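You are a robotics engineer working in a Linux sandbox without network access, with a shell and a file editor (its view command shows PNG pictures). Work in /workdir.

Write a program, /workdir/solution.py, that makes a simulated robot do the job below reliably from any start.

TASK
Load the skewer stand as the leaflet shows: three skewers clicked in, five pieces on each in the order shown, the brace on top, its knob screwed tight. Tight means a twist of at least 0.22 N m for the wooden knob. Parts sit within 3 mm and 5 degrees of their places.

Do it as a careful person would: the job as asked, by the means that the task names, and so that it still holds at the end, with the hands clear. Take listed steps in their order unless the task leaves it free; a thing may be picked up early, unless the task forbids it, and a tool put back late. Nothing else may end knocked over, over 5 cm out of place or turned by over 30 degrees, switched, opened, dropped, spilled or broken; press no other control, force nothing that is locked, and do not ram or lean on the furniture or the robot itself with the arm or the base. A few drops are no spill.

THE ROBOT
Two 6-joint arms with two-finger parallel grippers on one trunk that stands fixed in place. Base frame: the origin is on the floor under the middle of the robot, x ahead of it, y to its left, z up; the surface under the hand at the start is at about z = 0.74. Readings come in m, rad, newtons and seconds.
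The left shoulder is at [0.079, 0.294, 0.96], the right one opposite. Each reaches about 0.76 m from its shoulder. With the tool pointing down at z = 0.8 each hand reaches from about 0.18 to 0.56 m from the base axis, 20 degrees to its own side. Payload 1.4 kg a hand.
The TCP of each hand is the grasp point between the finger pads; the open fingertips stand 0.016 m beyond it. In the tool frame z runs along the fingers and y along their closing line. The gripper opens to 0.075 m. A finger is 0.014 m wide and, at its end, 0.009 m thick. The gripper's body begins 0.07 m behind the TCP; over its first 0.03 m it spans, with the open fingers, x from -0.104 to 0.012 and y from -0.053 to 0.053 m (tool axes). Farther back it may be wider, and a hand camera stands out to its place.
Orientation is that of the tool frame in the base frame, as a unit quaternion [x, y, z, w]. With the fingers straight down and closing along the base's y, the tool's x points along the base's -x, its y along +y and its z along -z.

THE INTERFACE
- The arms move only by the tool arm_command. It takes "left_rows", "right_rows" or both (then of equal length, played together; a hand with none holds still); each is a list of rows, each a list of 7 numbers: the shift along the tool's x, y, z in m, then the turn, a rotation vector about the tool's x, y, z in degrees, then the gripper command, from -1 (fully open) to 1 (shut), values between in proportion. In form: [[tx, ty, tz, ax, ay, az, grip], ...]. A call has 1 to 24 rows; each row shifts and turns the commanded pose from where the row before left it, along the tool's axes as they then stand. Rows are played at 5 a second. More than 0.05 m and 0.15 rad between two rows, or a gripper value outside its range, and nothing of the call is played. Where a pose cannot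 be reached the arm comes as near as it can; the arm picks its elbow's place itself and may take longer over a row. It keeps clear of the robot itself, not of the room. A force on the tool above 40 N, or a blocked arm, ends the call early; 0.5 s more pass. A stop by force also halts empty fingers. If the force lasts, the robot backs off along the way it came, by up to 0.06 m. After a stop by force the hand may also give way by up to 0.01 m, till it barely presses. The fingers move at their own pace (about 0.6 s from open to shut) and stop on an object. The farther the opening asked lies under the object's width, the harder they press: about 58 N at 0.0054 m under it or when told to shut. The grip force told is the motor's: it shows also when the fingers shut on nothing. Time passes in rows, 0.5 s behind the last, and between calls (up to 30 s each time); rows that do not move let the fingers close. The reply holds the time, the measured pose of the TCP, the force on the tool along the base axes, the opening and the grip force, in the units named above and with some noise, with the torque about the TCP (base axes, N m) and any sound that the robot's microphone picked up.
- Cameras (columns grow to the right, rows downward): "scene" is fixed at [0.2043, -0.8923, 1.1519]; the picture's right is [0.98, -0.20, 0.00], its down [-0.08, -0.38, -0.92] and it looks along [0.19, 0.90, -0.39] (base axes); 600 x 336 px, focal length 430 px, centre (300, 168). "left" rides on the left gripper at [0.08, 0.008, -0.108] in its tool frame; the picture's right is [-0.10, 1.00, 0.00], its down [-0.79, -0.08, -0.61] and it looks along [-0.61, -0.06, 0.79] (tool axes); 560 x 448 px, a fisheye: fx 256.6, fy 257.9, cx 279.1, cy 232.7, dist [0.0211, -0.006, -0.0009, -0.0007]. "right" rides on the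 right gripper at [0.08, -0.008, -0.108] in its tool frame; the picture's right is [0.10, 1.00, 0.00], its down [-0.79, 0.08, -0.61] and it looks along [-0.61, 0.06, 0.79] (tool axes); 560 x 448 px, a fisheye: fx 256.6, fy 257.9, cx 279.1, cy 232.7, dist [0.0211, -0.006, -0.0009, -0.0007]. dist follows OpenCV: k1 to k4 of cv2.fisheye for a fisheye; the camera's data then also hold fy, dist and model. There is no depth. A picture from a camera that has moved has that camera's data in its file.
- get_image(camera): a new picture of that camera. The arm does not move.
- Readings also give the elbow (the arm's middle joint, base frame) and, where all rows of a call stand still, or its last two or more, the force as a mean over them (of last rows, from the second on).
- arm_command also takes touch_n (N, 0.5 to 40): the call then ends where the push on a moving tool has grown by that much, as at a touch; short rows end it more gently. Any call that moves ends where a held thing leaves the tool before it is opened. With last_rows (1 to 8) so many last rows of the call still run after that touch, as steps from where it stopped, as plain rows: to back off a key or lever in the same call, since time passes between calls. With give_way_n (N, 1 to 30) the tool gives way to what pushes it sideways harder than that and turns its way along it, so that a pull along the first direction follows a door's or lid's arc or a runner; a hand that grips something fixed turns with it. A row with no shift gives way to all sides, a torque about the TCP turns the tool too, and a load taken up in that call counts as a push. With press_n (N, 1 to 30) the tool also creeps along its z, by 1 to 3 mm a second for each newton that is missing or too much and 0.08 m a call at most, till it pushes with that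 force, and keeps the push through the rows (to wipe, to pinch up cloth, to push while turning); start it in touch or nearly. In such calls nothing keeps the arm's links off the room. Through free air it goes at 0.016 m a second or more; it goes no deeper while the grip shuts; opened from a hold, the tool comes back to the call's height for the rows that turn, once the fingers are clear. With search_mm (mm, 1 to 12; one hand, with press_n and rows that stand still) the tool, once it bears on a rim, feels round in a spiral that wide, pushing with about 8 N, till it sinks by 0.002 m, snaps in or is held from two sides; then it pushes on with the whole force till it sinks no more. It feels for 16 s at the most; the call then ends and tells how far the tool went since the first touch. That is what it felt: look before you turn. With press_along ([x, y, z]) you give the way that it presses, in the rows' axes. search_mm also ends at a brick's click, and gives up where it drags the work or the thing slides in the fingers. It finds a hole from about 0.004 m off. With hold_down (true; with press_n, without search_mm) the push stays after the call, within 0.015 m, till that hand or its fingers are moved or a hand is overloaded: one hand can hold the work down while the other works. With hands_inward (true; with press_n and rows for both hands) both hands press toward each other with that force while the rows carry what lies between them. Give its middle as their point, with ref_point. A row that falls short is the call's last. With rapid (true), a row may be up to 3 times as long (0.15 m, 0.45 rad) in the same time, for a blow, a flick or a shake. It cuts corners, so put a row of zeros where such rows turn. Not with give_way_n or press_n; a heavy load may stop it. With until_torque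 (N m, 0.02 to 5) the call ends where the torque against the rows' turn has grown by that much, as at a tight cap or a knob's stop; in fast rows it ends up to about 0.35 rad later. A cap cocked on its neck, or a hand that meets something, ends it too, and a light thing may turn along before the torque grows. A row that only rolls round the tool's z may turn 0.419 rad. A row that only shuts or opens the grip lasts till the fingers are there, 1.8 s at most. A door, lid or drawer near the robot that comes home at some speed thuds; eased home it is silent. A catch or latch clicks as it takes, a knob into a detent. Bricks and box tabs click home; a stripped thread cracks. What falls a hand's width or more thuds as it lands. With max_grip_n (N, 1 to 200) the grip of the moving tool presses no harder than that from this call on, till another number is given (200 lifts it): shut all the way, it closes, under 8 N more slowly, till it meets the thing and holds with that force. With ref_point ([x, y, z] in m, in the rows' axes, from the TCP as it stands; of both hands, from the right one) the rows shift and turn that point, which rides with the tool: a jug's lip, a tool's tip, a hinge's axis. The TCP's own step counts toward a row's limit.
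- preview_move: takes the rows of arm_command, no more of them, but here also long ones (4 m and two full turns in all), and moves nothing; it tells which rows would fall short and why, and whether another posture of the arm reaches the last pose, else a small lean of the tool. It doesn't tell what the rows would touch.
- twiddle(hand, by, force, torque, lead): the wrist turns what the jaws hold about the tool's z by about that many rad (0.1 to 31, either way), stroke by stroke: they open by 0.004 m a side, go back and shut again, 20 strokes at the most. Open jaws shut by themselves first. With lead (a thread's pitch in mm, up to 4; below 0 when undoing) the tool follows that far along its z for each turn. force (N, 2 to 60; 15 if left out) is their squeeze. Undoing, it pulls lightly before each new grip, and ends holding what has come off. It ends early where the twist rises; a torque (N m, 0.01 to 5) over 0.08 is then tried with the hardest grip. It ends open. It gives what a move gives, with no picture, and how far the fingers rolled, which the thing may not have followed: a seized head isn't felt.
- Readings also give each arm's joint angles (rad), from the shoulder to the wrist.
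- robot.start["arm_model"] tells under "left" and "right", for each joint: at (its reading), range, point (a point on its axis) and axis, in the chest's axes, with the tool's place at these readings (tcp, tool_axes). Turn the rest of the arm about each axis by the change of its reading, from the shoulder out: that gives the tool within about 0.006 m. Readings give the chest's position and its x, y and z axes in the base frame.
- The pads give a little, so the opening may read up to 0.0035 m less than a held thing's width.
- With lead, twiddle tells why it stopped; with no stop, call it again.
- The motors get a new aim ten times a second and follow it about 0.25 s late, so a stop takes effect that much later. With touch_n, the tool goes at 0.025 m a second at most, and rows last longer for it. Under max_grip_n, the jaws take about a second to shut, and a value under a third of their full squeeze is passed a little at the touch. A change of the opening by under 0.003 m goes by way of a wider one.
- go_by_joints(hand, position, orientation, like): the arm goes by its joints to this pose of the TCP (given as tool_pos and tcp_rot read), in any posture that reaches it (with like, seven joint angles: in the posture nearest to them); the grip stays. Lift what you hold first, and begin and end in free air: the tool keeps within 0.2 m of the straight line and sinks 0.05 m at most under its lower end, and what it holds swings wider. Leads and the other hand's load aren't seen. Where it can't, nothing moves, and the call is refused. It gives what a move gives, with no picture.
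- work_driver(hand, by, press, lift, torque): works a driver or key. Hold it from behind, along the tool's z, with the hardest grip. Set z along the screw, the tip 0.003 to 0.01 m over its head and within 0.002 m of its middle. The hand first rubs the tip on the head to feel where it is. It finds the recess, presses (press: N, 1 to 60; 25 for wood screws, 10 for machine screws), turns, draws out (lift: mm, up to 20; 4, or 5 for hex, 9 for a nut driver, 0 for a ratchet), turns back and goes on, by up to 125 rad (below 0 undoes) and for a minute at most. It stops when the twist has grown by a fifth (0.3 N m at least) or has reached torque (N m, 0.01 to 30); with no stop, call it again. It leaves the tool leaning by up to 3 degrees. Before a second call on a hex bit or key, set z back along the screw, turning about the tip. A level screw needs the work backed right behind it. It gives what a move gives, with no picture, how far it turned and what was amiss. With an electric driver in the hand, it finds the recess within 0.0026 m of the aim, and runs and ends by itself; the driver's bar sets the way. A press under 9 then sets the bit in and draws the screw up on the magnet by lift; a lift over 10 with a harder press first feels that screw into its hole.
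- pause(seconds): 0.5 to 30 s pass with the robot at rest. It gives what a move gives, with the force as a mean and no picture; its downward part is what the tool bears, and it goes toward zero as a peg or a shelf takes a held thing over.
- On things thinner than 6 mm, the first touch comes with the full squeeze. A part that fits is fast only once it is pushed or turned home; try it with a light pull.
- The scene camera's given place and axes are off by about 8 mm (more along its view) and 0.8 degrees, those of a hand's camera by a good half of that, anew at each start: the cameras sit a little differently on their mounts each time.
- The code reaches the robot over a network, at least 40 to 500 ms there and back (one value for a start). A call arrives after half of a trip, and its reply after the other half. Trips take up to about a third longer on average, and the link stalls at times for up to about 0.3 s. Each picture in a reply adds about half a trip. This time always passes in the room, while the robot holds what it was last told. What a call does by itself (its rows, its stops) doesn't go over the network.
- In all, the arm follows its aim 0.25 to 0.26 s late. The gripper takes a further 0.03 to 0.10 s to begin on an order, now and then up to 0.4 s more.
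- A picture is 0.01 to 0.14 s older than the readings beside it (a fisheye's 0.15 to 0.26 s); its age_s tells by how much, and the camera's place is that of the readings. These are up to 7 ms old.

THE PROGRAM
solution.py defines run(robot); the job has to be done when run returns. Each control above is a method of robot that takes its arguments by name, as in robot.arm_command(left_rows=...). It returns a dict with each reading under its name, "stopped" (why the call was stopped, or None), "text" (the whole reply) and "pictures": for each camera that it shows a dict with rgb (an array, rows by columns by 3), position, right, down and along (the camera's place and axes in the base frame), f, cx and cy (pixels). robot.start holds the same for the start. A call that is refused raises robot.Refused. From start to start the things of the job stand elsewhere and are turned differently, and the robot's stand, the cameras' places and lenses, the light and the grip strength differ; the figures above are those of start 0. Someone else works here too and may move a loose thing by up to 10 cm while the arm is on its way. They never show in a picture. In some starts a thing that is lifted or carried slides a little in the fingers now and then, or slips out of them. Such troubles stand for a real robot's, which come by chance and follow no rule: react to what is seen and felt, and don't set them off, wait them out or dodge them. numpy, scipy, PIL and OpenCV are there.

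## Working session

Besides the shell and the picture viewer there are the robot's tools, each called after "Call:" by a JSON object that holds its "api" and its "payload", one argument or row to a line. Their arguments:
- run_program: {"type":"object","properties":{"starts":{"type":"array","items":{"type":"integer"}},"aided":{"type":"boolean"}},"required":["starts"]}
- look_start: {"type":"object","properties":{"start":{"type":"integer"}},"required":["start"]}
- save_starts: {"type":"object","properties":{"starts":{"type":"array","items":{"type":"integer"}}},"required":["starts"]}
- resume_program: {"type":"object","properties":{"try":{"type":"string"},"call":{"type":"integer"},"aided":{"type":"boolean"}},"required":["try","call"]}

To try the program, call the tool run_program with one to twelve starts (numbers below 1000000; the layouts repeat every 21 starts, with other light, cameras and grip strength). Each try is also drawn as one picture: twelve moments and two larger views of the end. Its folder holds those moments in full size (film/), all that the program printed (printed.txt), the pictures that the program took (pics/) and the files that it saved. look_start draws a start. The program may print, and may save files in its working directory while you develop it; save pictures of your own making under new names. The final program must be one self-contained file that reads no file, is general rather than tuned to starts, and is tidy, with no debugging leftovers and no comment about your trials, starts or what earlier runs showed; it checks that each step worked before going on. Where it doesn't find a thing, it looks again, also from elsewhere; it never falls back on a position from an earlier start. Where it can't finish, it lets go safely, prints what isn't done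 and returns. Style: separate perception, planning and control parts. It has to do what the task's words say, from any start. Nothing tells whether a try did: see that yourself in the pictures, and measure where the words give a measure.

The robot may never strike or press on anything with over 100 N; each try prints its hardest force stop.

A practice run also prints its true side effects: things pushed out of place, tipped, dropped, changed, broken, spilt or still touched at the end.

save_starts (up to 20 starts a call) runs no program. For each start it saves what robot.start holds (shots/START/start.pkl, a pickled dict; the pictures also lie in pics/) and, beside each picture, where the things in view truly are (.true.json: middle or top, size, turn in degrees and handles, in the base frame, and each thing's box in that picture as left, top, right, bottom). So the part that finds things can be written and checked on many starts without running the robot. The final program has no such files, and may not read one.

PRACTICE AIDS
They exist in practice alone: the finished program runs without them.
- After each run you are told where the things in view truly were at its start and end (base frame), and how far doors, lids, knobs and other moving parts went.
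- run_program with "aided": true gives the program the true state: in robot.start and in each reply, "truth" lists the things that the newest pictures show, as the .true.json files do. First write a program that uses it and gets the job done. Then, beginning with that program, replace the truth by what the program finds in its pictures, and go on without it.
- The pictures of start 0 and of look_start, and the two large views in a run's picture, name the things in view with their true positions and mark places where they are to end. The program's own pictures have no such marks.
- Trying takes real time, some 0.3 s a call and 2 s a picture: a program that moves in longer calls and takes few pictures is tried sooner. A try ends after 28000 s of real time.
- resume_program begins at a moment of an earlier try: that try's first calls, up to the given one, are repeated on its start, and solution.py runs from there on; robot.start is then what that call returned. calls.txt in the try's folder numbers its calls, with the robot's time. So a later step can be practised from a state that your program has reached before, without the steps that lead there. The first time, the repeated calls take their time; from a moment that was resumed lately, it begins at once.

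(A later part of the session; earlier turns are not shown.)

```bash
cd /workdir/dev; cat m5_plan.py
```

```text
# ======================================================================================
# Planning
# ======================================================================================

HOVER = 50 * MM
LIFT = 30 * MM
OVERHEAD = 22 * MM
LEAD_IN = 5 * MM
LEAST = 1.5 * MM
CHANCE = np.random.default_rng(0)

# The angles (degrees) between the fingers and a thing's axis in the holds.
TILTS = (-40, -30, -20, -10, 0, 10, 18, 25, 32, 38, 44, 48, 52, 57, 64)
CROSSWISE = {**{kind: (-77, -64, -52, 77, 90) for kind in PIECES}, SKEWER: (-116, -103, -90, -77, 77, 90, 103, 116, 128)}
# At this angle the camera looks along the thing's axis, and the fingers hide its far end.
END_ON = -38 * DEG

# The tilts (degrees) at which things may be let go on the table so that they come to rest at the first of them.
UPRIGHT = {**{kind: (0, 12, 24) for kind in PIECES}, BRACE: (0,), KNOB: (0, 8, 15)}
LYING = {**{kind: (90,) for kind in PIECES}, KNOB: (70, 85, 100), SKEWER: (93, 86, 70, 45)}


def hand_spheres(gap):
    """Spheres (x, y, z, radius) in the tool frame that enclose the fingers, the gripper and its camera."""
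    rows = [(11.5, 4.5, -2.5, 2.5, 2), (5, 4.5, -15, 2.5, 3), (-2, 5, -27, 2, 4), (-16, 7, -40, 0, 4),
            (-31, 9, -58, -2, 5), (-47, 12, -72, -5, 5), (-60, 13, -88, -5, 5)]
    fingers = [(x, side * (gap / 2 / MM + r), z, r)
               for z, r, *span in rows for x in np.linspace(*span) for side in (-1, 1)]
    body = [(x, y, -82, 12) for x in np.linspace(-92, 0, 6) for y in np.linspace(-41, 41, 6)]
    back = [(x, y, -105, 20) for x in (-80, -44, -8) for y in (-30, 0, 30)] + [(-44, 0, -140, 40)]
    camera = [(87, 0, -117, 26), (55, 0, -118, 18), (25, 0, -115, 18)]
    return np.array(fingers + body + back + camera) * MM


def carried_spheres(kind, held):
    return np.c_[held.points(kind.pucks[:, :3]), np.hypot(*kind.pucks[:, 3:].T)]


def upright_pucks(kind, pose):
    """Upright cylinders (x, y, z, radius, half height) that enclose a thing at pose."""
    radius, half = kind.pucks[:, 3:].T
    rise, lean = abs(pose.axis[2]), norm(pose.axis[:2])
    return np.c_[pose.points(kind.pucks[:, :3]), np.hypot(radius, half * lean), half * rise + radius * lean]


class Obstacles:
    """What the arm has to keep clear of: the table and the boards, what stands on them, and the room beyond the table's ends."""

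    def __init__(self, scene, without=()):
        stand = np.array([(0, 0, 91, 5, 91), (0, 0, 152, 10, 3)] + [(*at[:2] / MM, 13, 10.5, 13) for at in SOCKETS]) * MM
        pucks = [np.c_[scene.stand.points(stand[:, :3]), stand[:, 3:]]]
        pucks += [upright_pucks(thing.kind, thing.pose) for thing in scene.loose if thing not in without]
        pucks += [upright_pucks(thing.kind, scene.stand @ thing.pose) for thing in scene.fitted]
        self.pucks, self.tray, self.tried = np.vstack(pucks), scene.stand.p, scene.tried
        self.boards = [(pose, np.r_[np.array(BOARD_SIZES[name]) * MM / 2 + 4 * MM, BOARD]) for name, pose in scene.boards.items()]
        slope = about(1, -55 * DEG)
        self.boxes = [(Pose([0, 0, 0.4]), (0.165, 0.42, 0.4)), (Pose([0, 0, 1.0]), (0.11, 0.2, 0.4)),
                      (scene.leaflet @ Pose(slope @ [0.15, 0, -0.05], slope), (0.15, 0.215, 0.05)),
                      (scene.boards["wood"] @ HOLDER, np.r_[HOLDER_SIZE, 22] * MM / 2)]
        self.boxes += [(scene.table @ Pose([0, end * (TABLE_SIZE[1] * MM / 2 + 0.33), 0]), (1, 0.3, 1)) for end in (-1, 1)]
        if not scene.brace_on_peg():
            self.boxes.append((scene.boards["wood"] @ PEG, (0.012, 0.012, 0.02)))

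    @staticmethod
    def _from_boxes(boxes, points):
        outside = np.array([abs((points - pose.p) @ pose.R) - half for pose, half in boxes])
        return (norm(np.maximum(outside, 0)) + np.minimum(outside.max(-1), 0)).min(0)

    def gaps(self, centres, radii):
        """For each set of spheres, its least distance from the floor and from everything else."""
        x, y, z = np.moveaxis(centres, -1, 0).astype(np.float32)
        radius, height = np.hypot(x - self.tray[0], y - self.tray[1]), z - TABLE
        floor = np.minimum(height - TRAY * (radius < 0.104), self._from_boxes(self.boards, centres))
        rim = np.hypot(radius - 0.104, np.maximum(height - 0.0145, 0)) - 0.004
        rest = np.minimum(rim, self._from_boxes(self.boxes, centres))
        low, high = centres.reshape(-1, 3).min(0) - 0.09, centres.reshape(-1, 3).max(0) + 0.09
        extent = self.pucks[:, [3, 3, 4]]
        near = np.all((self.pucks[:, :3] + extent > low) & (self.pucks[:, :3] - extent < high), 1)
        for px, py, pz, radius, half in self.pucks[near].astype(np.float32):
            out, over = np.sqrt((x - px) ** 2 + (y - py) ** 2) - radius, abs(z - pz) - half
            rest = np.minimum(rest, np.where((out > 0) & (over > 0), np.sqrt(out ** 2 + over ** 2), np.maximum(out, over)))
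        return (floor - radii).min(-1), (rest - radii).min(-1)

    def arm_gaps(self, kin, q, spheres):
        centres = np.concatenate([kin.true_pose(q).points(spheres[:, :3]), kin.forearm(q)], -2)
        return self.gaps(centres, np.r_[spheres[:, 3], [0.042] * 4])


def via_postures(kin, ends):
    """Postures that a route may pass through: the ends, lifted and drawn in, and a scatter between them."""
    tools = kin.true_pose(ends)
    inward = unit((kin.base - tools.p) * [1, 1, 0])
    shifts = np.array([rise * UP + back * inward for rise in (0.02, 0.05, 0.1, 0.16, 0.23) for back in (0, 0.05, 0.12)])
    lifted, room = kin.readings_for(tools[None].shifted(shifts))
    blend = np.clip(CHANCE.uniform(-0.3, 1.3, (250, 1)), 0, 1)
    scatter = CHANCE.normal([0, -0.2, -0.1, 0, 0, 0], [0.2, 0.25, 0.3, 0.3, 0.1, 0.1], (250, 6))
    scatter += ends[0] + blend * (ends[1] - ends[0])
    usable = (kin.inverse(kin.forward(scatter))[1] > 0.1) & (kin.forward(scatter).axis[:, 2] < -0.2)
    return np.vstack([ends, lifted[room > 0.05], scatter[usable]])


def route(kin, start, goal, obstacles, spheres, margin):
    """Postures by which the arm gets from start to goal, or None.

    Away from the ends it keeps the margin, and twice that over the floor, where something unseen may lie.
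    """
    ends = np.array([start, goal])
    tight, places = np.array(obstacles.arm_gaps(kin, ends, spheres)) - 2 * MM, kin.true_pose(ends).p
    margins, from_body = np.array([[2 * margin], [margin]]), min(*kin.body_gap(ends), 8 * MM) - 2 * MM

    def free(q):
        away = norm(kin.true_pose(q).p[:, None] - places)
        least = np.minimum((tight[:, None] + 9 * margin * away).min(-1), margins)
        return np.all(obstacles.arm_gaps(kin, q, spheres) > least, 0) & (kin.body_gap(q) > from_body)

    nodes = via_postures(kin, ends)
    nodes = nodes[free(nodes) | (np.arange(len(nodes)) < 2)]
    points = kin.true_pose(nodes).p
    lengths = 0.05 + norm(points[:, None] - points) + 0.1 * abs(nodes[:, None] - nodes).max(-1)
    checked = set()
    for _ in range(700):
        before = dijkstra(lengths, indices=1, return_predecessors=True)[1]
        way = [0]
        while way[-1] > 1 or len(way) == 1:
            way.append(before[way[-1]])
        if way[-1] < 0:
            break
        for a, b in zip(way, way[1:]):
            if (a, b) not in checked and not free(np.linspace(nodes[a], nodes[b], int(lengths[a, b] / 0.015))).all():
                lengths[a, b] = lengths[b, a] = np.inf
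                break
            checked.add((a, b))
        else:
            return nodes[way[1:]]
    return None


def strain(kin, obstacles, stops, spheres, least=LEAST):
    """What it costs to pass through tool poses (the last array dimension); infinite where it can't be done."""
    q, room = kin.readings_for(stops)
    room = room.min(-1)
    cost = np.full(room.shape, np.inf)
    within = (room > 0.04 + 10 * least) & (stops.axis[..., 0, 2] < -0.2)
    if within.any():
        floor, rest = (gap.min(-1) for gap in obstacles.arm_gaps(kin, q[within], spheres))
        cost[within] = np.where(np.minimum(floor, rest) > least, 0, np.inf) + (
            ramp(room[within], 0.4, 0.05) ** 2 + 1.5 * kin.stretch(q[within]).max(-1) ** 2
            + 0.3 * ramp(floor, 0.008, 0) + 3 * ramp(rest, 0.012, 0) ** 2
            + 0.05 * np.sum((q[within][:, 0, 4:] - Kinematics.SQUARE[4:]) ** 2, -1))
    return cost


def holds(kind, makeshift=False):
    """Tool poses in a thing's own frame that grip it, and a cost for each.

    Makeshift holds, crosswise or with the very fingertips, only serve to move a thing to a better place on the table.
    A skewer that is held from the side pivots easily, so it is best held near its collar.
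    """
    sectors = np.arange(0, 120, 15) * DEG if kind is BRACE else [0.0]
    tilts = np.r_[TILTS, CROSSWISE.get(kind, ()) if makeshift else ()] * DEG
    shorts = [0, 7 * MM] if makeshift and kind in PIECES else [0.0]
    tilt, tip, azimuth, short = (a.ravel() for a in np.meshgrid(tilts, kind.tips, sectors, shorts))
    R = leaning(azimuth, tilt)
    height = tip + 6 * MM * np.cos(tilt) + 7 * MM * abs(np.sin(tilt))
    hold = backed_off(Pose(height[:, None] * UP - R @ ANCHOR, R), short[:, None])
    cost = (tilt / (50 * DEG)) ** 2 + 2 * ramp(abs(tilt), 50 * DEG, 64 * DEG)
    cost = np.where(np.isin(tilt, np.array(TILTS) * DEG), cost, 0.5 + abs(np.cos(tilt)))
    low = (abs(tilt) > 50 * DEG) & (kind is SKEWER)
    cost += 20 * abs(tip - np.where(low, 40 * MM, kind.tips[0])) + 2 * (short > 0)
    if kind is SKEWER:
        tip_clear = hold.inverse().point(SKEWER_LENGTH * UP)[:, 2] > -64 * MM
        usable = tip_clear & (abs(tilt - END_ON) > 30 * DEG)
        return backed_off(hold, -3 * MM * (abs(tilt) > 45 * DEG)[:, None])[usable], cost[usable]
    if kind is KNOB:
        from_below = Pose(-3 * MM * UP, about(0, np.pi)) @ hold
        return Pose(np.vstack([hold.p, from_below.p]), np.vstack([hold.R, from_below.R])), np.tile(cost, 2)
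    if kind in PIECES:
        covered = kind.height / 2 - tip - short * np.cos(tilt)
        return hold[covered > 5 * MM], (cost + 2 * ramp(covered, 11.5 * MM, 6.5 * MM))[covered > 5 * MM]
    return hold, cost


def squared(kind, held, gap):
    """A thing's pose in the tool frame once the jaws have centred it and, as far as their gap tells, laid it square."""
    gripped = held.inverse().point(ANCHOR) * UP
    R = turn_onto(held.axis, held.axis * [1, 0, 1]) @ held.R
    if kind in PIECES and kind.symmetry:
        turns = np.arange(-45, 46, 3) * DEG
        spans = np.ptp((R @ about(2, turns))[:, 1] @ kind.body.T, axis=1)
        R = R @ about(2, turns[(abs(spans - MM - gap) + 0.003 * abs(turns)).argmin()])
    return Pose(held.point(gripped) * [1, 0, 1] - R @ gripped, R)


def backed_off(tool, distance):
    return tool.shifted(-distance * tool.axis)


def grasping(kin, obstacles, kind, grasps, least=LEAST):
    """What it costs to come in along the fingers, to grip and to lift; more for a grasp that has failed again and again.

    A lying skewer is so thin that both fingertips have to go right down to what it lies on, before the gripper's body does.
    """
    rises = np.outer([6 * MM * (kind is SKEWER), 0, 0, LIFT], UP)
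    shallow = (grasps.p[..., 2] < TABLE + 0.035) & (angle_between(grasps.axis, -UP) > 32 * DEG)
    uneven = (8 * abs(grasps.R[..., 2, 1]) + 6 * shallow) * (kind is SKEWER)
    stops = backed_off(grasps[..., None], np.array([0, 0.4, 1, 0])[:, None] * HOVER)
    tries = sum((norm(grasps.p - tried.p) < 0.02) & (np.sum(grasps.R * tried.R, (-1, -2)) > 2.85) for tried in obstacles.tried)
    return 1.5 * np.maximum(tries - 1, 0) + uneven + strain(kin, obstacles, stops.shifted(rises), hand_spheres(kind.opening), least)


def picking(kin, obstacles, thing, hold):
    """For each hold, the best tool pose that takes the thing so, and its cost."""
    grasps = (thing.pose @ thing.kind.sides)[None] @ hold[:, None]
    costs = grasping(kin, obstacles, thing.kind, grasps) + thing.kind.skews
    return grasps[np.arange(len(costs)), costs.argmin(1)], costs.min(1)


# Where a thing is to go. ways holds its poses, by alternative and by stop on the way down, and costs what
# it costs to let go there. On the stand, seat is its last pose in the stand's frame and mouth the height
# at which its foot meets its mate; on the table both are None.
Goal = collections.namedtuple("Goal", "ways costs seat mouth")


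def placing(kin, obstacles, kind, hold, goal, least=LEAST):
    """For each hold, the thing's first and last pose on its best way to the goal, and the cost."""
    stops = goal.ways[None] @ hold[:, None, None]
    costs = strain(kin, obstacles, stops[..., None], hand_spheres(kind.opening), least)
    costs = np.maximum.accumulate(costs, -1) + goal.costs
    way, stop = np.unravel_index(costs.reshape(len(costs), -1).argmin(1), costs.shape[1:])
    return goal.ways[way, 0], goal.ways[way, stop], costs.min((1, 2))


def stand_goal(scene, kind, at, mouth, rises, turns=0.0):
    """The goal with its seat at a point of the stand; the thing may be let go at the given rises above it."""
    entry = mouth - at[2] - kind.foot[2]
    stops = Pose(np.outer([entry + OVERHEAD * (2 if kind is SKEWER else 1), entry - LEAD_IN, *rises], UP), about(2, np.asarray(turns)))
    ways = (scene.stand @ Pose(at) @ spins(kind.symmetry * (kind is BRACE)))[:, None] @ stops[None]
    return Goal(ways, np.r_[np.inf, np.inf, 15 * np.array(rises)], Pose(at), mouth)


def open_goals(scene, kind):
    """The places on the stand at which a thing of the kind is still wanted."""
    goals, tip = [], COLLAR_TOP + SKEWER_LENGTH
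    for at in scene.seats(kind):
        if kind in PIECES:
            threaded = tip - at[2] - kind.height / 2 - 8 * MM
            goals.append(stand_goal(scene, kind, at, tip, np.linspace(threaded, max(threaded - 0.06, 4 * MM), 5)))
        elif kind is KNOB:
            goal = stand_goal(scene, kind, at, STUD_TOP, [7.5 * MM] * 3, np.array([0, 0, -30, -60, -90]) * DEG)
            goals.append(goal._replace(costs=np.r_[[np.inf] * 4, 0]))
        else:
            goals.append(stand_goal(scene, kind, at, STUD_TOP if kind is BRACE else SOCKET_TOP, [0]))
    return goals


def lowest(kind, R):
    """The height of a thing's lowest point over its origin, in the attitudes R."""
    return (R[..., 2, :] @ np.vstack([kind.body, kind.foot]).T).min(-1)


def free_places(scene, obstacles, reach):
    """Places on the table or on a board with level room for reach all round, the roomiest first."""
    spots, places = [], []
    for x, y in itertools.product(np.arange(0.22 + reach, 0.58, 0.035), np.arange(-0.53 + reach, 0.4, 0.035)):
        at = np.array([x, y, TABLE])
        at[2], distance = scene.levels(at)[-1], norm((at - scene.stand.p)[:2])
        room = obstacles.gaps(np.array([[at + 0.015 * UP]]), reach)[1][0]
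        level = abs(scene.over_edge(at)) > min(reach, 0.03) + 0.005 and scene.off_table(at) < -reach - 0.045
        if level and room > 0.012 and distance > 0.11:
            spots.append((min(room, 0.06) - 0.2 * distance, at))
    for _, at in sorted(spots, key=lambda spot: -spot[0]):
        places += [at] * all(norm(at - other) > 0.06 for other in places)
    return places[:20]


def table_goals(scene, kind, without=(), lying=False):
    """The ways to set a thing down at each free place.

    A skewer needs room only along the line on which it will lie, best on the table: a board may shift as it is taken again.
    """
    tilts = np.array((LYING if lying or kind is SKEWER else UPRIGHT)[kind]) * DEG
    attitudes = (spins(0).R[:, None] @ about(1, np.union1d(tilts, -tilts))).reshape(-1, 3, 3)
    costs = 3 * abs(angle_between(attitudes[..., 2], UP) - tilts[0])[:, None] + [np.inf, 0]
    middle = (kind.body[:, 2].max() + kind.body[:, 2].min()) / 2 * UP
    origins = -(attitudes @ middle) * [1, 1, 0] - np.outer(lowest(kind, attitudes), UP)
    obstacles, goals = Obstacles(scene, without), []
    for at in free_places(scene, obstacles, 0.025 if kind is SKEWER else norm(kind.body - middle).max()):
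        clear, unsure = np.ones(len(attitudes), bool), np.zeros((len(attitudes), 1))
        if kind is SKEWER:
            lines = at + 0.012 * UP + unit(attitudes[:, None, :, 2] * [1, 1, 0]) * np.linspace(-0.09, 0.09, 13)[:, None]
            floor, rest = obstacles.gaps(lines, 0.009)
            clear = (floor > 0) & (rest > 0.008) & (scene.off_table(lines).max(-1) < -0.04)
            unsure += (at[2] > TABLE) + np.ptp(np.sign(scene.over_edge(lines)), axis=-1, keepdims=True) / 2
        if clear.any():
            ways = Pose(at + origins, attitudes)[clear][:, None].shifted(np.outer([LIFT, 0], UP))
            goals.append(Goal(ways, (costs + unsure)[clear], None, None))
    return goals


def rested(kind, pose):
    """How a thing comes to rest that is let go on the table at pose."""
    tilt = LYING[kind][0] * DEG if kind in LYING and angle_between(pose.axis, UP) > 35 * DEG else 0.0
    R = turn_onto(pose.axis, np.cos(tilt) * UP + np.sin(tilt) * unit(pose.axis * [1, 1, 0])) @ pose.R
    return Pose(pose.p + (lowest(kind, pose.R) - lowest(kind, R)) * UP, R)


# One hand takes thing with the tool at grasp, that is by hold, and lets go of it at the pose end of goal.
Transfer = collections.namedtuple("Transfer", "cost side thing grasp hold goal end")


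def transfers(kins, scene, things, goals, without=()):
    """For each pair of a thing and the index of a goal, the cheapest transfer, where there is any."""
    kind, found = things[0].kind, {}
    hold, awkward = holds(kind, makeshift=goals[0].seat is None)
    for side, kin in kins.items():
        picks = [picking(kin, Obstacles(scene, [thing, *without]), thing, hold) for thing in things]
        usable = np.flatnonzero(np.any([np.isfinite(cost) for _, cost in picks], 0))
        for index, goal in enumerate(goals if len(usable) else ()):
            gone = things if len(things) == 1 else []
            _, ends, place = placing(kin, Obstacles(scene, [*gone, *without]), kind, hold[usable], goal)
            for thing, (grasps, pick) in zip(things, picks):
                total = (awkward + pick)[usable] + place
                best = total.argmin()
                if total[best] < found.get((thing, index), [np.inf])[0]:
                    found[thing, index] = Transfer(total[best], side, thing, grasps[usable[best]], hold[usable[best]],
                                                   goal, ends[best])
    return found


def cheapest(options):
    return min(filter(None, options), key=lambda option: option.cost, default=None)


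def direct_transfer(kins, scene, things, goals):
    """The first step of the cheapest way to bring things to goals, each with one hand and one grip, or None."""
    found = transfers(kins, scene, things, goals)
    slots = [*range(len(goals)), *[None] * (len(things) - len(goals))]
    plans = [[found[pair] for pair in zip(things, order) if pair in found] for order in set(itertools.permutations(slots))]
    return cheapest(min(plans, key=lambda plan: sum(step.cost - 20 for step in plan)))


def detour(kins, scene, thing, goals):
    """The cheapest transfer to a place on the table from which the thing can go on to one of the goals, or None.

    A knob has to stand upright before it goes on. One on its head is turned over in two goes, by way of its side.
    """
    kind, best = thing.kind, None
    upturned, lying = kind is KNOB and thing.pose.axis[2] < -0.5, kind in LYING and abs(thing.pose.axis[2]) < 0.5
    upright = [] if kind is SKEWER else table_goals(scene, kind, [thing])
    places = upright * (not upturned) + (table_goals(scene, kind, [thing], lying=True) if upturned or lying else [])
    firsts = transfers(kins, scene, [thing], places).values() if places else []
    for first in sorted(firsts, key=lambda first: first.cost):
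        if best and best.cost < first.cost + 1:
            break
        put = Thing(kind, rested(kind, first.end))
        unready = kind is KNOB and put.pose.axis[2] < 0.9
        onward = cheapest(transfers(kins, scene, [put], upright[:5] if unready else goals, [thing]).values())
        if onward:
            best = cheapest([best, first._replace(cost=first.cost + onward.cost + 2 * (unready and not upturned))])
    return best


def clearing(kins, scene, thing):
    """A transfer that takes away the nearest piece or the knob that hinders the taking of a thing, or None."""
    near = sorted((other for other in scene.loose if other is not thing and other.kind.skin),
                  key=lambda other: norm(other.pose.p - thing.pose.p))[:4]

    def ways(gone):
        return sum(np.isfinite(picking(kin, Obstacles(scene, [thing, *gone]), thing, holds(thing.kind)[0])[1]).sum()
                   for kin in kins.values())

    for other in sorted(near, key=lambda other: -ways([other])):
        if ways(near) > ways([]):
            away = cheapest(transfers(kins, scene, [other], table_goals(scene, other.kind)[:8]).values())
            if away:
                return away
    return None


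def next_transfer(kins, scene, kind):
    """What to move next so that a thing of the kind gets to the stand, or None."""
    things, goals = scene.of_kind(kind), open_goals(scene, kind)
    best = direct_transfer(kins, scene, things, goals) if things else None
    if best:
        failures = sum(norm(tried.p - best.grasp.p) < 0.025 for tried in scene.tried)
        best = best._replace(cost=best.cost + max(failures - 1, 0) + 10 * (kind is KNOB and best.thing.pose.axis[2] < 0.9))
    if best is None or best.cost > 4.5:
        detours = [detour(kins, scene, thing, goals) for thing in ([best.thing] if best else things)]
        best = cheapest([best and best._replace(cost=best.cost - 1), *detours])
    return best or cheapest(clearing(kins, scene, thing) for thing in things)


def straying(kins, at):
    """How far a place for the stand lies outside the zone in which both hands work well on it."""
    return max(0.275 - at[0], at[0] - 0.5, *(norm((at - kin.base)[:2]) - 0.585 for kin in kins.values()))


def tray_passes(scene, end):
    """Whether the stand's tray has a free way to the pose end, and bare table there."""
    rim = scene.stand.toward(end, np.linspace(0, 1, 9)).points(0.1 * heading(np.arange(48) * np.pi / 24) + 0.012 * UP)
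    floor, rest = Obstacles(scene.with_stand_at(end.shifted([-9, 0, 0]))).gaps(rim, 0.008)
    return scene.off_table(end.p) < -0.12 and floor[-1] > 3 * MM and rest.min() > min(rest[0] - MM, 6 * MM)


def stand_transfer(kins, scene, end):
    """The cheapest transfer that carries the stand by its stud to the pose end, or None."""
    hold, awkward = holds(STUD)
    usable = np.split(np.arange(len(awkward)), 2)[not scene.lacking(BRACE)]
    hold, options = STUD.twins[None] @ hold[usable][:, None], []
    stops = scene.stand.toward(end, [0, 0.5, 1])
    for side, kin in kins.items():
        cost = awkward[usable, None] + sum(grasping(kin, Obstacles(scene.with_stand_at(stops[i])), STUD, stops[i] @ hold)
                                           for i in range(3))
        best = np.unravel_index(cost.argmin(), cost.shape)
        if np.isfinite(cost[best]):
            options.append(Transfer(cost[best], side, Thing(STUD, scene.stand), scene.stand @ hold[best], hold[best], None, end))
    return cheapest(options)


def homing(kins, free, scene):
    """A transfer by one of the free arms that brings the stand back within good reach, if it has been moved from there."""
    def cost(shift):
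        return 4 * max(straying(kins, scene.stand.p + shift) + 0.03, 0) + norm(shift)

    if straying(kins, scene.stand.p) < 0 or not scene.lacking(KNOB):
        return None
    shifts = sorted(np.mgrid[-8:9, -8:9, 0:1].reshape(3, -1).T * 0.015, key=cost)
    ends = (scene.stand.shifted(shift) for shift in shifts if cost(shift) < cost(np.zeros(3)) - 0.05)
    ends = itertools.islice((end for end in ends if tray_passes(scene, end)), 8)
    return next(filter(None, (stand_transfer(free, scene, end) for end in ends)), None)


def best_stroke(kins, scene, knob):
    """The hand, its first pose and the angle of the longest clockwise stroke round the knob, or None."""
    azimuths, best = np.arange(270, -271, -10) * DEG, (0.0, None)
    obstacles, spheres = Obstacles(scene), hand_spheres(KNOB.opening)
    for (side, kin), tilt in itertools.product(kins.items(), np.arange(0, 31, 5) * DEG):
        R = leaning(azimuths, tilt)
        tools = Pose(knob - 7 * MM * UP - R @ ANCHOR, R)
        usable = np.isfinite(strain(kin, obstacles, tools[:, None].shifted(np.outer([0, -0.008, 0.02], UP)), spheres))
        edges = np.flatnonzero(np.diff(np.r_[0, usable, 0])).reshape(-1, 2)
        for first, after in edges:
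            spare = max(0, after - first - 20) // 2
            angle = azimuths[first + spare] - azimuths[after - 1 - spare]
            if angle - 2 * tilt > best[0]:
                best = (angle - 2 * tilt, (side, tools[first + spare], angle))
    return best[1]
```

```bash
cd /workdir/dev; cat m4_things.py
```

```text
# ======================================================================================
# Perception: the things on the table
# ======================================================================================

TABLE = 0.74
BOARD = 10 * MM

SOCKETS = 64 * MM * heading(np.array([180, 60, -60]) * DEG)
SOCKET_TOP = 26.5 * MM
COLLAR_TOP = 30.5 * MM
SKEWER_LENGTH = 147 * MM
MIDWAY = 64 * MM
SHOULDER_TOP = 155.5 * MM
BRACE_TOP = 169.5 * MM
STUD_TOP = 182 * MM
THREAD = 7.5 * MM
TRAY = 5 * MM
RIM = 18.4 * MM
RIM_PARTS = [Part("dark", lathe((107.8, 18.4), (99, 0), corners=120), 17.4 * MM)]
SOCKET_PARTS = [Part("brass", lathe((10.8, 5), (10.8, 26.4)) + at, 12 * MM) for at in SOCKETS]
POST_PARTS = [Part(None, lathe((4.9, 20), (4.9, 154.5)), 30 * MM), Part(None, lathe((10.1, 154.5), (10.1, 155.4))),
              Part(None, lathe((3.65, 155.4), (3.65, 181.9)))]
SHAFT = lathe((2.95, 0), (2.95, 136.6), (0.4, 146.8), corners=16)
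PEG = Pose([-0.045, 0, 0.026])
HOLDER = Pose([0.1025, 0, 0.02])
HOLDER_SIZE = (34, 164)
TABLE_SIZE = (620, 1200)
BOARD_SIZES = {"white": (319.6, 209.7), "wood": (269.5, 189.7)}


def on_table(xy, yaw=0.0, height=0.0):
    return Pose([xy[0], xy[1], TABLE + height], about(2, yaw))


def board_parts(name):
    return [Part(name, slab(*BOARD_SIZES[name], 12, (0, 0), (0, 10)), 9 * MM)]


def facing(view, pose):
    """The cosine of the angle between a thing's axis and the way to the camera."""
    return unit(view.pose.p - pose.p) @ pose.axis


def spins(period):
    """Turns about a thing's axis that leave it looking the same; a period of 0 stands for a round thing."""
    return Pose(np.zeros(3), about(2, np.arange(0, 2 * np.pi - 0.01, period or 15 * DEG)))


class Kind:
    """A sort of loose thing, in its own frame with z along its axis.

    parts give its outline and holes what shows besides from close by, pucks (x, y, z, radius, half height)
    enclose it, width is what the jaws span, tips the heights at which the fingertips may end (the best first), symmetry
    the turn after which it looks the same (0 if round), and skin the ranges of hue and chroma by which it is known.
    It can be gripped alike in each of the attitudes in sides, at the cost in skews.
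    """

    def __init__(self, name, parts, pucks, width, tips, symmetry=0, skin=None, holes=()):
        self.name, self.parts, self.holes, self.symmetry, self.skin = name, parts, list(holes), symmetry * DEG, skin
        self.pucks, self.width, self.tips = np.array(pucks, float) * MM, width * MM, np.array(tips) * MM
        self.body = np.vstack([part.body for part in parts])
        self.height = np.ptp(self.body[:, 2])
        self.foot = (self.pucks[:, 2] - self.pucks[:, 4]).min() * UP
        self.opening = self.width + 14 * MM
        self.twins = self.sides = spins(self.symmetry)
        self.skews = 0.0

    def matches(self, view, pixels):
        """Whether the patch that the pixels span has this kind's skin."""
        hue, chroma = view.skin(pixels)
        return self.skin[0] < hue < self.skin[1] and self.skin[2] < chroma < self.skin[3]

    def close_up(self, view, pose):
        """The parts that show from close by."""
        return self.parts + self.holes

    def like(self, pose, other):
        """Of the poses in which the thing looks the same as in pose, the one turned most like other."""
        twins = pose @ self.twins
        twin = twins[np.sum(twins.R * other.R, (1, 2)).argmax()]
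        return twin if self.symmetry else Pose(twin.p, turn_onto(other.axis, twin.axis) @ other.R)


class Piece(Kind):
    """A piece of food: round or square with rounded edges, a hole along its axis, and alike at both ends."""

    def __init__(self, name, material, width, height, corner, edge, skin):
        rounding = [(edge, -height / 2), (0.3 * edge, 0.3 * edge - height / 2), (0, edge - height / 2)]
        body = slab(width, width, corner, *rounding, *[(inset, -z) for inset, z in rounding])
        super().__init__(name, [Part(material, body)], [(0, 0, 0, norm(body[:, :2]).max() / MM, height / 2)], width,
                         [z - height / 2 for z in (3.5, 8, 12) if height - z > 6.5], 90 * (corner < width / 2), skin)
        self.twins, self.sides = (Pose(np.zeros(3), np.vstack([R, about(0, np.pi) @ R])) for R in (self.twins.R, spins(0).R))
        spans = np.ptp(self.sides.inverse().points(body)[..., 1], axis=-1)
        self.skews = 3 * ramp(spans - self.width, 0.5 * MM, 6.5 * MM)
        self.opening = max(self.opening, spans.max() + 10 * MM)

    def close_up(self, view, pose):
        hole = Part(None, lathe((4.5, np.sign(facing(view, pose)) * self.height / 2 / MM)))
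        return self.parts + [hole] * int(abs(facing(view, pose)) > 0.3)


class Skewer(Kind):
    """From its tip's side a skewer shows the top of its collar; from elsewhere the collar's edge and the foot as well."""

    PROFILE = [Part(None, lathe((10.2, -4), (10.2, 0))), Part(None, lathe((1.5, -19.5), (2.95, -17), (2.95, -4), corners=16)),
               Part(None, SHAFT, 3 * MM)]

    def close_up(self, view, pose):
        return self.parts if facing(view, pose) > 0.4 else self.PROFILE


PIECES = [Piece("onion", "onion", 34.7, 18, 17.35, 1.3, (-48, -15, 0.2, 1.5)),
          Piece("pork", "meat", 30.5, 27, 7.8, 2.0, (8, 28, 0.2, 0.44)),
          Piece("pickle", "pickle", 29.0, 19, 14.5, 1.4, (86, 115, 0.45, 1.5)),
          Piece("sausage", "meat", 30.8, 23, 15.4, 1.2, (10, 30, 0.44, 1.2)),
          Piece("pineapple", "pineapple", 30.7, 20, 6.4, 2.2, (72, 85, 0.55, 1.5))]
SKEWER = Skewer("skewer", [Part("steel", lathe((10.3, -0.6))), Part(None, SHAFT, 8 * MM)],
                [(0, 0, -2, 9.5, 2), (0, 0, -12, 5, 5)] + [(0, 0, z, 3, 5) for z in range(5, 143, 10)], 5.8,
                (90, 100, 115, 60, 40, 22))
BRACE_ARM = slab(44, 12.7, 0.1, (0, 5.1)) + [0.035, 0, 0]
BRACE = Kind("brace", [Part("steel", lathe((15.1, 14.2)))]
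             + [Part("steel", BRACE_ARM @ about(2, bearing(at)).T) for at in SOCKETS]
             + [Part("steel", lathe((10.25, 5.9)) + at) for at in SOCKETS],
             [(0, 0, 7, 15, 7)] + [(*at[:2] * f / MM, 3, 9.8, 3) for at in SOCKETS for f in (0.4, 0.7, 1)],
             29, (6.5,), 120,
             holes=[Part(None, lathe((4.7, 14.21)))] + [Part(None, lathe((4.3, 5.91)) + at) for at in SOCKETS])
KNOB = Kind("knob", [Part("knob", lathe((10.4, -12.3), (17.6, -6.4), (17.6, 4.3), (16.2, 6.4))),
                     Part(None, lathe((10.4, -27), (10.4, -12.3)))],
            [(0, 0, -1, 17.6, 7.4), (0, 0, -17.5, 10.4, 9.5)], 35, (-6,), 0, (32, 44, 0.4, 0.9))
STUD = Kind("stud", POST_PARTS[2:], [(0, 0, 169, 3.65, 13)], 7.3, (159, 171.5))
WANTED = {SKEWER: 3, **{kind: 3 for kind in PIECES}, BRACE: 1, KNOB: 1}


class Thing:
    def __init__(self, kind, pose):
        self.kind, self.pose = kind, pose

    @property
    def in_holder(self):
        """Whether it is a skewer that stands in a hole."""
        return self.kind is SKEWER and self.pose.axis[2] > 0.98

    @property
    def fallen(self):
        return self.kind is SKEWER and not self.in_holder


class Load(Thing):
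    """A thing in the jaws: its pose in the tool frame, that pose as it was taken, and whether it has bumped since."""

    def __init__(self, kind, pose, bumped=False):
        super().__init__(kind, pose)
        self.taken, self.bumped = pose, bumped

    @property
    def askew(self):
        """Whether its axis has slid out past the fingertips or, for a skewer or the knob, has pivoted."""
        pivoted = self.kind in (SKEWER, KNOB) and angle_between(self.pose.axis, self.taken.axis) > 10 * DEG
        return pivoted or self.pose.point(self.pose.inverse().point(ANCHOR) * UP)[0] > 6.5 * MM


def guess_stand(view):
    """A rough pose of the stand, from brass sockets on a dark tray."""
    spots = []
    for blob in view.blobs("brass"):
        spot = view.on_level(blob.mean(0), TABLE + 0.018)
        around = spot + 0.03 * heading(np.arange(12) * np.pi / 6)
        if 0.2 < spot[0] < 0.7 and abs(spot[1]) < 0.45 and view.at("dark", around).mean() > 0.6:
            spots.append(spot)
    disc = lathe((35, 18), (90, 18), corners=18)
    best, least = None, 0.75
    for a, b in itertools.permutations(spots, 2):
        if abs(norm(b - a) - norm(SOCKETS[1] - SOCKETS[0])) < 0.025:
            yaw = bearing(b - a) - bearing(SOCKETS[1] - SOCKETS[0])
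            middle = (a + b) / 2 - about(2, yaw) @ (SOCKETS[0] + SOCKETS[1]) / 2
            pose = on_table(middle, wrap(yaw, 120 * DEG))
            points = pose.points(disc)
            score = view.at("dark", points)[view.sees(points)].sum() / max(view.sees(points).sum(), 20)
            if score > least:
                best, least = pose, score
    return best


def fit_from_afar(view, parts, pose, doubt, reaches):
    """A fixed thing in a picture whose own pose is uncertain by doubt (shift, turn)."""
    relative = view.pose.inverse() @ pose
    return Fit([view], parts, lambda x: view.pose.nudged(-x) @ relative, np.repeat(doubt, 3), reaches)


def plan_view(views, material, height, step):
    """A map of the table: grid points at a height, and how much they look like the material."""
    flat = np.mgrid[0.13:0.88:step, -0.70:0.66:step].transpose(1, 2, 0)
    grid = np.dstack([flat, np.full(flat.shape[:2], TABLE + height)])
    total, weights = 0.0, 1e-9
    for view in views:
        uv, sight = view.project(grid), grid - view.pose.p
        weight = (sample(view.free, uv) > 0.99) * (sight[..., 2] / norm(sight) ** 2) ** 4
        total, weights = total + sample(view.colour(material), uv) * weight, weights + weight
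    return grid, (total / weights).astype(np.float32)


def best_match(grid, plan, pattern, radius, yaws):
    """Where a pattern (a function of x and y: 1 on the material, -1 off it) suits a map best, and how well."""
    step = grid[1, 0, 0] - grid[0, 0, 0]
    count = int(radius / step)
    offsets = np.mgrid[-count:count + 1, -count:count + 1].transpose(1, 2, 0) * step
    best = (-np.inf, None)
    for yaw in yaws:
        wanted = pattern(*np.moveaxis(offsets @ about(2, yaw)[:2, :2], 2, 0))
        kernel = (wanted > 0) / np.sum(wanted > 0) - (wanted < 0) / np.sum(wanted < 0)
        score = cv2.filter2D(plan, -1, kernel.astype(np.float32), borderType=cv2.BORDER_CONSTANT)
        at = np.unravel_index(score.argmax(), score.shape)
        if score[at] > best[0]:
            best = (score[at], Pose(grid[at], about(2, yaw)))
    return best


def find_rectangle(views, material, height, size, step, yaws):
    """How well a rectangle of the material (size in mm) shows at a height, and its pose."""
    half = np.array(size) * MM / 2

    def pattern(x, y):
        outside = np.maximum(abs(x) - half[0], abs(y) - half[1])
        return -np.sign(outside) * (abs(outside) < 0.03)

    return best_match(*plan_view(views, material, height, step), pattern, norm(half + 0.03), yaws)


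def outside_of(pose, size, at):
    """How far points lie outside a rectangle (size in mm), seen from above."""
    return (abs(((at - pose.p) @ pose.R)[..., :2]) - np.array(size) * MM / 2).max(-1)


def find_board(views, name):
    score, pose = find_rectangle(views, name, BOARD, BOARD_SIZES[name], 0.004, np.arange(-90, 90, 3) * DEG)
    fit = fit_pose(views, board_parts(name), pose.shifted(-BOARD * UP), (0.01, 1e-5, 1e-5, 3 * DEG), (8, 4))
    return fit.pose if score > 0.4 else None


def find_leaflet(views, stand):
    """The middle of the leaflet's foot, the edge of the paper beyond the stand."""
    grid, plan = plan_view(views, "white", 0.0, 0.004)
    ahead = grid - stand.p
    plan *= (abs(ahead[..., 0] - 0.24) < 0.14) & (abs(ahead[..., 1]) < 0.4)
    return best_match(grid, plan, lambda x, y: np.sign(x) * (abs(x) < 0.016) * (abs(y) < 0.21), 0.22,
                      np.arange(-30, 31, 2) * DEG)[1]


def find_brace(views, table):
    def pattern(x, y):
        along, across = (np.stack([x, y], -1) @ axes[:, :2].T / 0.064 for axes in (SOCKETS, np.cross(UP, SOCKETS)))
        outside = np.hypot(along - np.clip(along, 0, 0.066), across).min(-1) - 0.006
        return (outside < 0) * 1.0 - ((outside > 0.006) & (outside < 0.02))

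    plans = [plan_view(views, "steel", height, 0.003) for height in (0.011, 0.031)]
    guesses = [best_match(grid, plan * (outside_of(table, TABLE_SIZE, grid) < 0), pattern, 0.095, np.arange(0, 120, 5) * DEG)[1]
               for grid, plan in plans]
    fit = max((fit_pose(views, BRACE.parts, guess.shifted(-0.005 * UP), (0.005, 0.006, 6 * DEG, 5 * DEG), (7, 4, 3, 2))
               for guess in guesses), key=lambda fit: fit.support)
    return [Thing(BRACE, fit.pose)] if fit.agreement > 0.45 else []


def share_of(views, material, points):
    """How much each point shows the material in the views that see it, the near ones counting most."""
    total, weights = 0.0, 0.5
    for view in views:
        uv = view.project(points)
        weight = (sample(view.free, uv) > 0.99) * np.minimum(0.3 / norm(points - view.pose.p), 1) ** 4
        total, weights = total + weight * sample(view.colour(material), uv), weights + weight
    return total / weights


def brassiness(views, pose):
    """How much brass shows where the collar of a skewer at pose would hide its socket."""
    return share_of(views, "brass", pose.points(0.6 * SKEWER.parts[0].body)).mean()


def find_standing(views, places):
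    """The skewers whose collars show at any of the places."""
    fits = [fit_pose(views, SKEWER.parts[:1], place, (0.003, 1e-5, 1e-5, 1e-5), (4, 2)) for place in places]
    return [Thing(SKEWER, fit.pose) for fit in fits if fit.agreement > 0.15 and brassiness(views, fit.pose) < 0.12]


def steel_lines(views, table):
    """(share, middle, direction) of lines as long as a skewer: each streak in a view, at the heights that suit the others."""
    heights, lines = TABLE + np.r_[3:42:3, 42:170:8] * MM, []
    pairs = np.array([pair for pair in itertools.product(heights, heights) if min(pair) < TABLE + 0.06])
    for view in views:
        grid, plan = plan_view([view], "streak", 0.01, 0.002)
        mask = (plan > 0.5) & (outside_of(table, TABLE_SIZE, grid) < 0)
        segments = cv2.HoughLinesP(mask.astype(np.uint8), 1, DEG, 35, minLineLength=35, maxLineGap=4)
        for j, i, n, m in np.reshape([] if segments is None else segments, (-1, 4)):
            ends = view.on_level(view.project(grid[[i, m], [j, n]]), pairs)
            a, b = ends[share_of(views, "streak", np.linspace(ends[:, 0], ends[:, 1], 12)).mean(0).argmax()]
            run = (a + b) / 2 + np.outer(np.arange(-50, 51) * 0.003, unit(b - a))
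            shares = np.convolve(share_of(views, "streak", run), np.full(53, 1 / 53), "same")
            lines.append((shares.max(), run[shares.argmax()], unit(b - a)))
    return sorted(lines, key=lambda line: -line[0])


def along(middle, axis):
    """The pose of a skewer with its middle and its axis as given; its y is level."""
    return Pose(middle - MIDWAY * axis, about(2, bearing(axis)) @ about(1, angle_between(axis, UP)))
< truncated lines 304-649 >
... socket, from the bottom up."""
        return [thing for thing in self.fitted if norm(thing.pose.p[:2] - SOCKETS[socket, :2]) < 0.01]

    def stack_top(self, socket):
        return COLLAR_TOP + sum(thing.kind.height for thing in self.on_socket(socket)[1:])

    def brace_on_peg(self):
        return any(norm(thing.pose.p - (self.boards["wood"] @ PEG).p) < 0.015 for thing in self.of_kind(BRACE))

    def over_edge(self, at, names=tuple(BOARD_SIZES)):
        """How far a point lies outside the nearest board, seen from above."""
        return np.min([outside_of(self.boards[name], BOARD_SIZES[name], at) for name in names], 0)

    def off_table(self, at):
        return outside_of(self.table, TABLE_SIZE, at)

    def by_edge(self, at):
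        """Whether a thing near at has a board's edge, the tray's rim or a socket to lean on."""
        from_rim = norm((at - self.stand.p)[:2]) - 0.104
        return min(abs(self.over_edge(at)), abs(from_rim), norm((at - self.stand.points(SOCKETS))[:, :2]).min() - 0.01) < 0.022

    def levels(self, at):
        """The heights of the surfaces on which a thing near at may rest, the lowest first."""
        if self.in_tray(at):
            return [TABLE + TRAY]
        return [TABLE] * int(self.over_edge(at) > -0.012) + [TABLE + BOARD] * int(self.over_edge(at) < 0.008)

    def settled(self, pose):
        """The pose with a slight tilt taken out: what doesn't lean clearly, or has no edge to lean on, lies flat."""
        upright, limit = np.sign(pose.axis[2]) * UP, (9 if self.by_edge(pose.p) else 16) * DEG
        flat = Pose(pose.p, turn_onto(pose.axis, upright) @ pose.R)
        return flat if angle_between(pose.axis, upright) < limit else pose

    def grounded(self, kind, pose):
        """The pose moved onto what is below if it is nearly there, for an arm's errors make things seem too high or low."""
        gap = min((pose.points(kind.body)[:, 2].min() - level for level in self.levels(pose.p)), key=abs)
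        return pose.shifted(-gap * UP) if kind.skin and abs(gap) < 0.009 else pose

    def bedded(self, pose):
        """How a skewer near pose comes to rest on the table, the boards and the tray; as it is if something else props it."""
        z, radii = np.r_[-17, -2, 5:140:4, 146] * MM, np.r_[3, 10.2, [3] * 34, 0.5] * MM
        points = pose.points(np.outer(z, UP))
        distance = norm((points - self.stand.p)[:, :2])
        floor = np.select([distance < 0.103, distance < 0.109, self.over_edge(points) < 0], [TRAY, RIM, BOARD], 0.0)
        slopes = np.linspace(-0.3, 0.3, 121)[:, None]
        lines = slopes * z + (TABLE + floor + radii - slopes * z).max(1, keepdims=True)
        points[:, 2], measured = lines[lines[:, z.searchsorted(48 * MM)].argmin()], points[:, 2].copy()
        axis = unit(points[-1] - points[0])
        return along(points[0] + (MIDWAY - z[0]) * axis, axis) if abs(points[:, 2] - measured).max() < 8 * MM else pose

    def stand_parts(self):
        """The outline of the stand as it now is."""
        parts = RIM_PARTS + POST_PARTS
        for socket, at in enumerate(SOCKETS):
            count, collar = len(self.on_socket(socket)), at + COLLAR_TOP * UP
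            shaft = Part(None, SHAFT + collar, self.stack_top(socket) + 6 * MM)
            bare = Part("steel", SKEWER.parts[0].body + collar)
            parts = parts + ([SOCKET_PARTS[socket]], [shaft, bare], [shaft])[min(count, 2)]
        if not self.lacking(BRACE):
            parts = [part for part in parts if part is not POST_PARTS[2]] + [Part(None, lathe((3.65, 170), (3.65, 181.9)))]
            parts += [Part(part.material, part.body + SHOULDER_TOP * UP) for part in BRACE.parts]
        return parts

    def stand_in(self, view):
        """The stand's pose as one view has it, or None if it isn't where it was."""
        fit = fit_pose([self.past_the_stacks(view)], self.stand_parts(), self.stand,
                       (4 * MM, 3 * MM, 0.25 * DEG, 0.25 * DEG), (8, 4, 2, 2))
        print('    stand', fit.x[:3] / MM, fit.x[3:] / DEG, 'agree %.2f' % fit.agreement)  #DEV
        return fit.pose if fit.agreement > 0.35 else None

    def past_the_stacks(self, view):
        """The view without the pieces on the skewers."""
        return view.without([(self.stand @ thing.pose).points(1.1 * thing.kind.body)
                             for thing in self.fitted if thing.kind in PIECES])

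    def past_the_post(self, view, at):
        """The view without the stand's post, if at lies behind that."""
        behind = (view.pose.p - at)[:2] @ (self.stand.p - at)[:2] > 0
        return view.without([self.stand.points(part.body * [1.25, 1.25, 1]) for part in POST_PARTS] if behind else [])

    def past_the_stand(self, view):
        """The view without the stand's post, its sockets and what it carries."""
        bodies = [part.body for part in POST_PARTS + SOCKET_PARTS]
        bodies += [thing.pose.points(1.15 * part.body) for thing in self.fitted for part in thing.kind.parts]
        return view.without([self.stand.points(body) for body in bodies])

    def past_the_others(self, view, at):
        """The view without the stand, the pieces that lie nearer than at, and a board or the holder that at lies behind."""
        sight = at - view.pose.p
        bodies = [other.pose.points(1.15 * other.kind.body) for other in self.loose
                  if other.kind.skin and norm(other.pose.p - view.pose.p) < norm(sight) - 0.01 and norm(other.pose.p - at) > 0.015]
        ahead = at - unit(sight) * (0.015 + 0.01 / max(abs(unit(sight)[2]), 0.2))
        for name, pose in self.boards.items():
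            if self.over_edge(at, [name]) > 0.012 and self.over_edge(ahead, [name]) < 0:
                near = pose.inverse().point(at)
                bodies.append(pose.points(np.clip(board_parts(name)[0].body, near - 0.06, near + 0.06)))
        holder = self.boards["wood"] @ HOLDER
        beyond, eye = holder.inverse().points([at, view.pose.p])[:, 0]
        if beyond * eye < 0 and outside_of(holder, HOLDER_SIZE, at) > 0:
            bodies.append(holder.points(slab(*HOLDER_SIZE, 1, (0, -10), (0, 11))))
        return self.past_the_stand(view).without(bodies)

    def renew(self, views):
        """Finds everything anew, from views that cover the table."""
        self.follow_stand(views)
        masked = [self.past_the_stacks(view) for view in views]
        self.stand, boards = register(masked, Landmark(self.stand_parts(), self.stand, (0.01, 1e-5, 1e-5, DEG)))
        self.boards.update(boards)
        for view, registered in zip(views, masked):
            view.pose = registered.pose
        self.take_stock(views)

    def follow_stand(self, views):
        """Finds the stand again, wherever it has been moved to."""
        def pattern(x, y):
            return np.sign(0.105 - np.hypot(x, y)) * (np.hypot(x, y) < 0.125)

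        middle = best_match(*plan_view(views, "dark", 0.012, 0.004), pattern, 0.13, [0.0])[1].p
        guesses = [on_table(middle, bearing(self.stand.R[:, 0]) + yaw * DEG) for yaw in range(-48, 61, 12)]
        fits = [fit_pose(views, self.stand_parts(), guess, (0.008, 1e-5, 1e-5, 5 * DEG), (8, 4, 2))
                for guess in [self.stand, *guesses]]
        best = max(fits, key=lambda fit: fit.support * (1 + 0.1 * (fit is fits[0])))
        print('    follow stand', (best.pose.p - self.stand.p) / MM, [round(fit.agreement, 2) for fit in fits])  #DEV
        if best.agreement > 0.3:
            self.stand = best.pose

    def take_stock(self, views):
        """Finds all the loose things anew, and any piece or knob that has come to rest in its place on the stand."""
        for stack in map(self.on_socket, range(len(SOCKETS))):
            if len(stack) == 1 and brassiness(views, self.stand @ stack[0].pose) > 0.25:
                self.fitted.remove(stack[0])
        kind, known = self.next_kind, [thing for thing in self.loose if thing.kind is not SKEWER]
        if kind and kind.skin:
            seated = [Pose(at + THREAD * UP * (kind is KNOB)) for at in self.seats(kind)]
            self.fitted += [Thing(kind, pose) for pose in seated if colour_share(views, Thing(kind, self.stand @ pose)) > 0.5]
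        self.loose = self.find_skewers(views) if kind is SKEWER else []
        views = [self.past_the_stand(view) for view in views]
        if self.lacking(BRACE):
            self.loose += find_brace(views, self.table)
        for kinds in (PIECES, [KNOB]):
            self.look_for(views, kinds)
        for thing in known:
            if len(self.of_kind(thing.kind)) < self.lacking(thing.kind) and self._vacant(thing.kind, thing.pose.p):
                self.loose.append(thing)

    def find_skewers(self, views):
        """The loose skewers: in the holder, not clicked in their sockets, or fallen."""
        places = [self.boards["wood"] @ HOLDER @ Pose([0, y, 0.0145]) for y in (-0.055, 0, 0.055)]
        skewers = find_standing(views, places + [self.stand @ Pose(at + 3 * MM * UP) for at in self.seats(SKEWER)])
        if len(skewers) < self.lacking(SKEWER):
            fallen = find_fallen([self.past_the_stand(view) for view in views], self.table, skewers)
            skewers += [Thing(SKEWER, self.bedded(thing.pose)) for thing in fallen]
        return skewers

    def look_for(self, views, kinds):
        """Adds the pieces or the knob that the views show where none is known."""
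        finds = []
        for kind, at, shown in gather(views, [kind for kind in kinds if self.lacking(kind)], self.stand):
            paper = self.leaflet.inverse().point(at)
            if (paper[0] < 0.005 or abs(paper[1]) > 0.22) and self.off_table(at) < 0.005 and self._vacant(kind, at):
                shown = [self.past_the_others(view, at) for view in shown[:5]]
                score, pose = resting_poses(shown, kind, at, self.levels(at), self.by_edge(at))[0]
                finds.append((score + 0.1 * len(shown[:4]), score, Thing(kind, self.settled(pose))))
        for attested, score, thing in sorted(finds, key=lambda find: -find[0]):
            surplus = len(self.of_kind(thing.kind)) >= self.lacking(thing.kind)
            if (score > 0.9 if surplus else attested > 0.8) and self._vacant(thing.kind, thing.pose.p):
                self.loose.append(thing)
                print('    new', thing.kind.name, thing.pose.p / MM, 'tilt %.0f score %.2f %.0f' % (angle_between(thing.pose.axis, UP) / DEG, score, (attested - score) * 10))  #DEV

    def _vacant(self, kind, at):
        return all(norm((thing.pose.p - at)[:2]) > (0.032 if kind is KNOB else 0.022)
                   for thing in self.loose if thing.kind.skin or thing.kind is kind)

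    def update(self, view):
        """Drops the things that a view shows to be gone, and adds those that it shows anew."""
        for thing in [thing for thing in self.loose if thing.kind.skin and norm(thing.pose.p - view.pose.p) < 0.33]:
            if colour_share([self.past_the_others(view, thing.pose.p)], thing) < 0.1:
                print('    gone', thing.kind.name, thing.pose.p / MM)  #DEV
                self.loose.remove(thing)
        self.look_for([self.past_the_stand(view)], PIECES + [KNOB])

    def examine(self, view, thing):
        """Refits a loose thing from close by, unless it is hidden, and drops it if it isn't there or is something else.

        Returns its pose as this view has it.
        """
        kind, view = thing.kind, self.past_the_others(view, thing.pose.p)
        if kind.skin and view.sees(thing.pose.points(kind.parts[0].body)).mean() < 0.4:
            return thing.pose
        if thing.fallen:
            clarity, thing.pose = recentre(view, thing.pose)
            if clarity < 1:
                self.loose.remove(thing)
            return thing.pose
        spread = (5, 5, 2, 1, 1, 1) if thing.in_holder else (5, 5, 2, 4, 4, 5)
        starts = [thing.pose]
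        if kind.skin:
            spots = [at for _, at in spot(view, [kind]) if norm(at - thing.pose.p) < 0.03]
            at = min(spots, key=lambda at: norm(at - thing.pose.p), default=thing.pose.p)
            starts += [kind.like(pose, thing.pose)
                       for _, pose in resting_poses([view], kind, at, self.levels(at), self.by_edge(at))]
        fits = [refit(view, kind, start, spread) for start in starts]
        print('    ways', ['%.0f: %.2f' % (angle_between(fit.pose.axis, UP) / DEG, fit.agreement) for fit in fits])  #DEV

        def merit(fit):
            unpropped = 0.5 < abs(fit.pose.axis[2]) < 0.96 and not self.by_edge(fit.pose.p)
            return fit.merit + 0.07 * (fit is fits[0]) + 0.15 * (hole_evidence([view], kind, fit.pose) - unpropped)

        fit = max(fits, key=merit)
        was = thing.pose  #DEV
        seen = fit.pose if kind is BRACE else self.settled(fit.pose)
        thing.pose = self.grounded(kind, seen)
        print('    examine', (thing.pose.p - was.p) / MM, 'tilt %.0f agree %.2f' % (angle_between(fit.pose.axis, UP) / DEG, fit.agreement))  #DEV
        outline = silhouette(view, fit.pose, 0.85 * kind.body)[1]
        looks = [piece for piece in PIECES if kind in PIECES and self.lacking(piece) and piece.matches(view, outline)]
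        if fit.agreement < 0.3 or looks and kind not in looks:
            print('    looks', [k.name for k in looks], view.skin(outline))  #DEV
            self.loose.remove(thing)
            self.loose += [Thing(other, thing.pose) for other in looks if other is not kind]
        return seen

    def between_jaws(self, view, thing):
        """The pose of a thing that the open jaws stand round, as a view has it if it shows it well."""
        view = self.past_the_others(view, thing.pose.p)
        if thing.fallen:
            clarity, pose = recentre(view, thing.pose)
            return pose if clarity > 2 else thing.pose
        spread = (2, 2, 1, 1, 1, 1) if thing.in_holder else (2.5, 2.5, 2.5, 1.5, 1.5, 3)
        fit = max((refit(view, thing.kind, thing.pose, spread, roughly=roughly) for roughly in (False, True)),
                  key=lambda fit: fit.merit)
        print('    at', fit.x[:3] / MM, fit.x[3:] / DEG, 'agree %.2f' % fit.agreement)  #DEV
        return fit.pose if fit.agreement > 0.4 else thing.pose

    def shows(self, view, thing):
        """Whether a view bears out that a thing is in its place on the stand."""
        stand = self.stand_in(view) or self.stand
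        pose = stand @ thing.pose
        if thing.kind.skin:
            behind = thing.kind in PIECES and (view.pose.p - pose.p)[:2] @ (stand.p - pose.p)[:2] > 0
            post = [stand.points(part.body) for part in POST_PARTS] if behind else []
            share = colour_share([view.without(post)], Thing(thing.kind, pose))
            print('    shows', share)  #DEV
            return not share < 0.2
        fit = refit(view, thing.kind, pose, (1, 1, 2, 2, 2, 2))
        print('    shows', fit.x[:3] / MM, fit.x[3:] / DEG, 'agree %.2f' % fit.agreement)  #DEV
        return fit.agreement > 0.25
```

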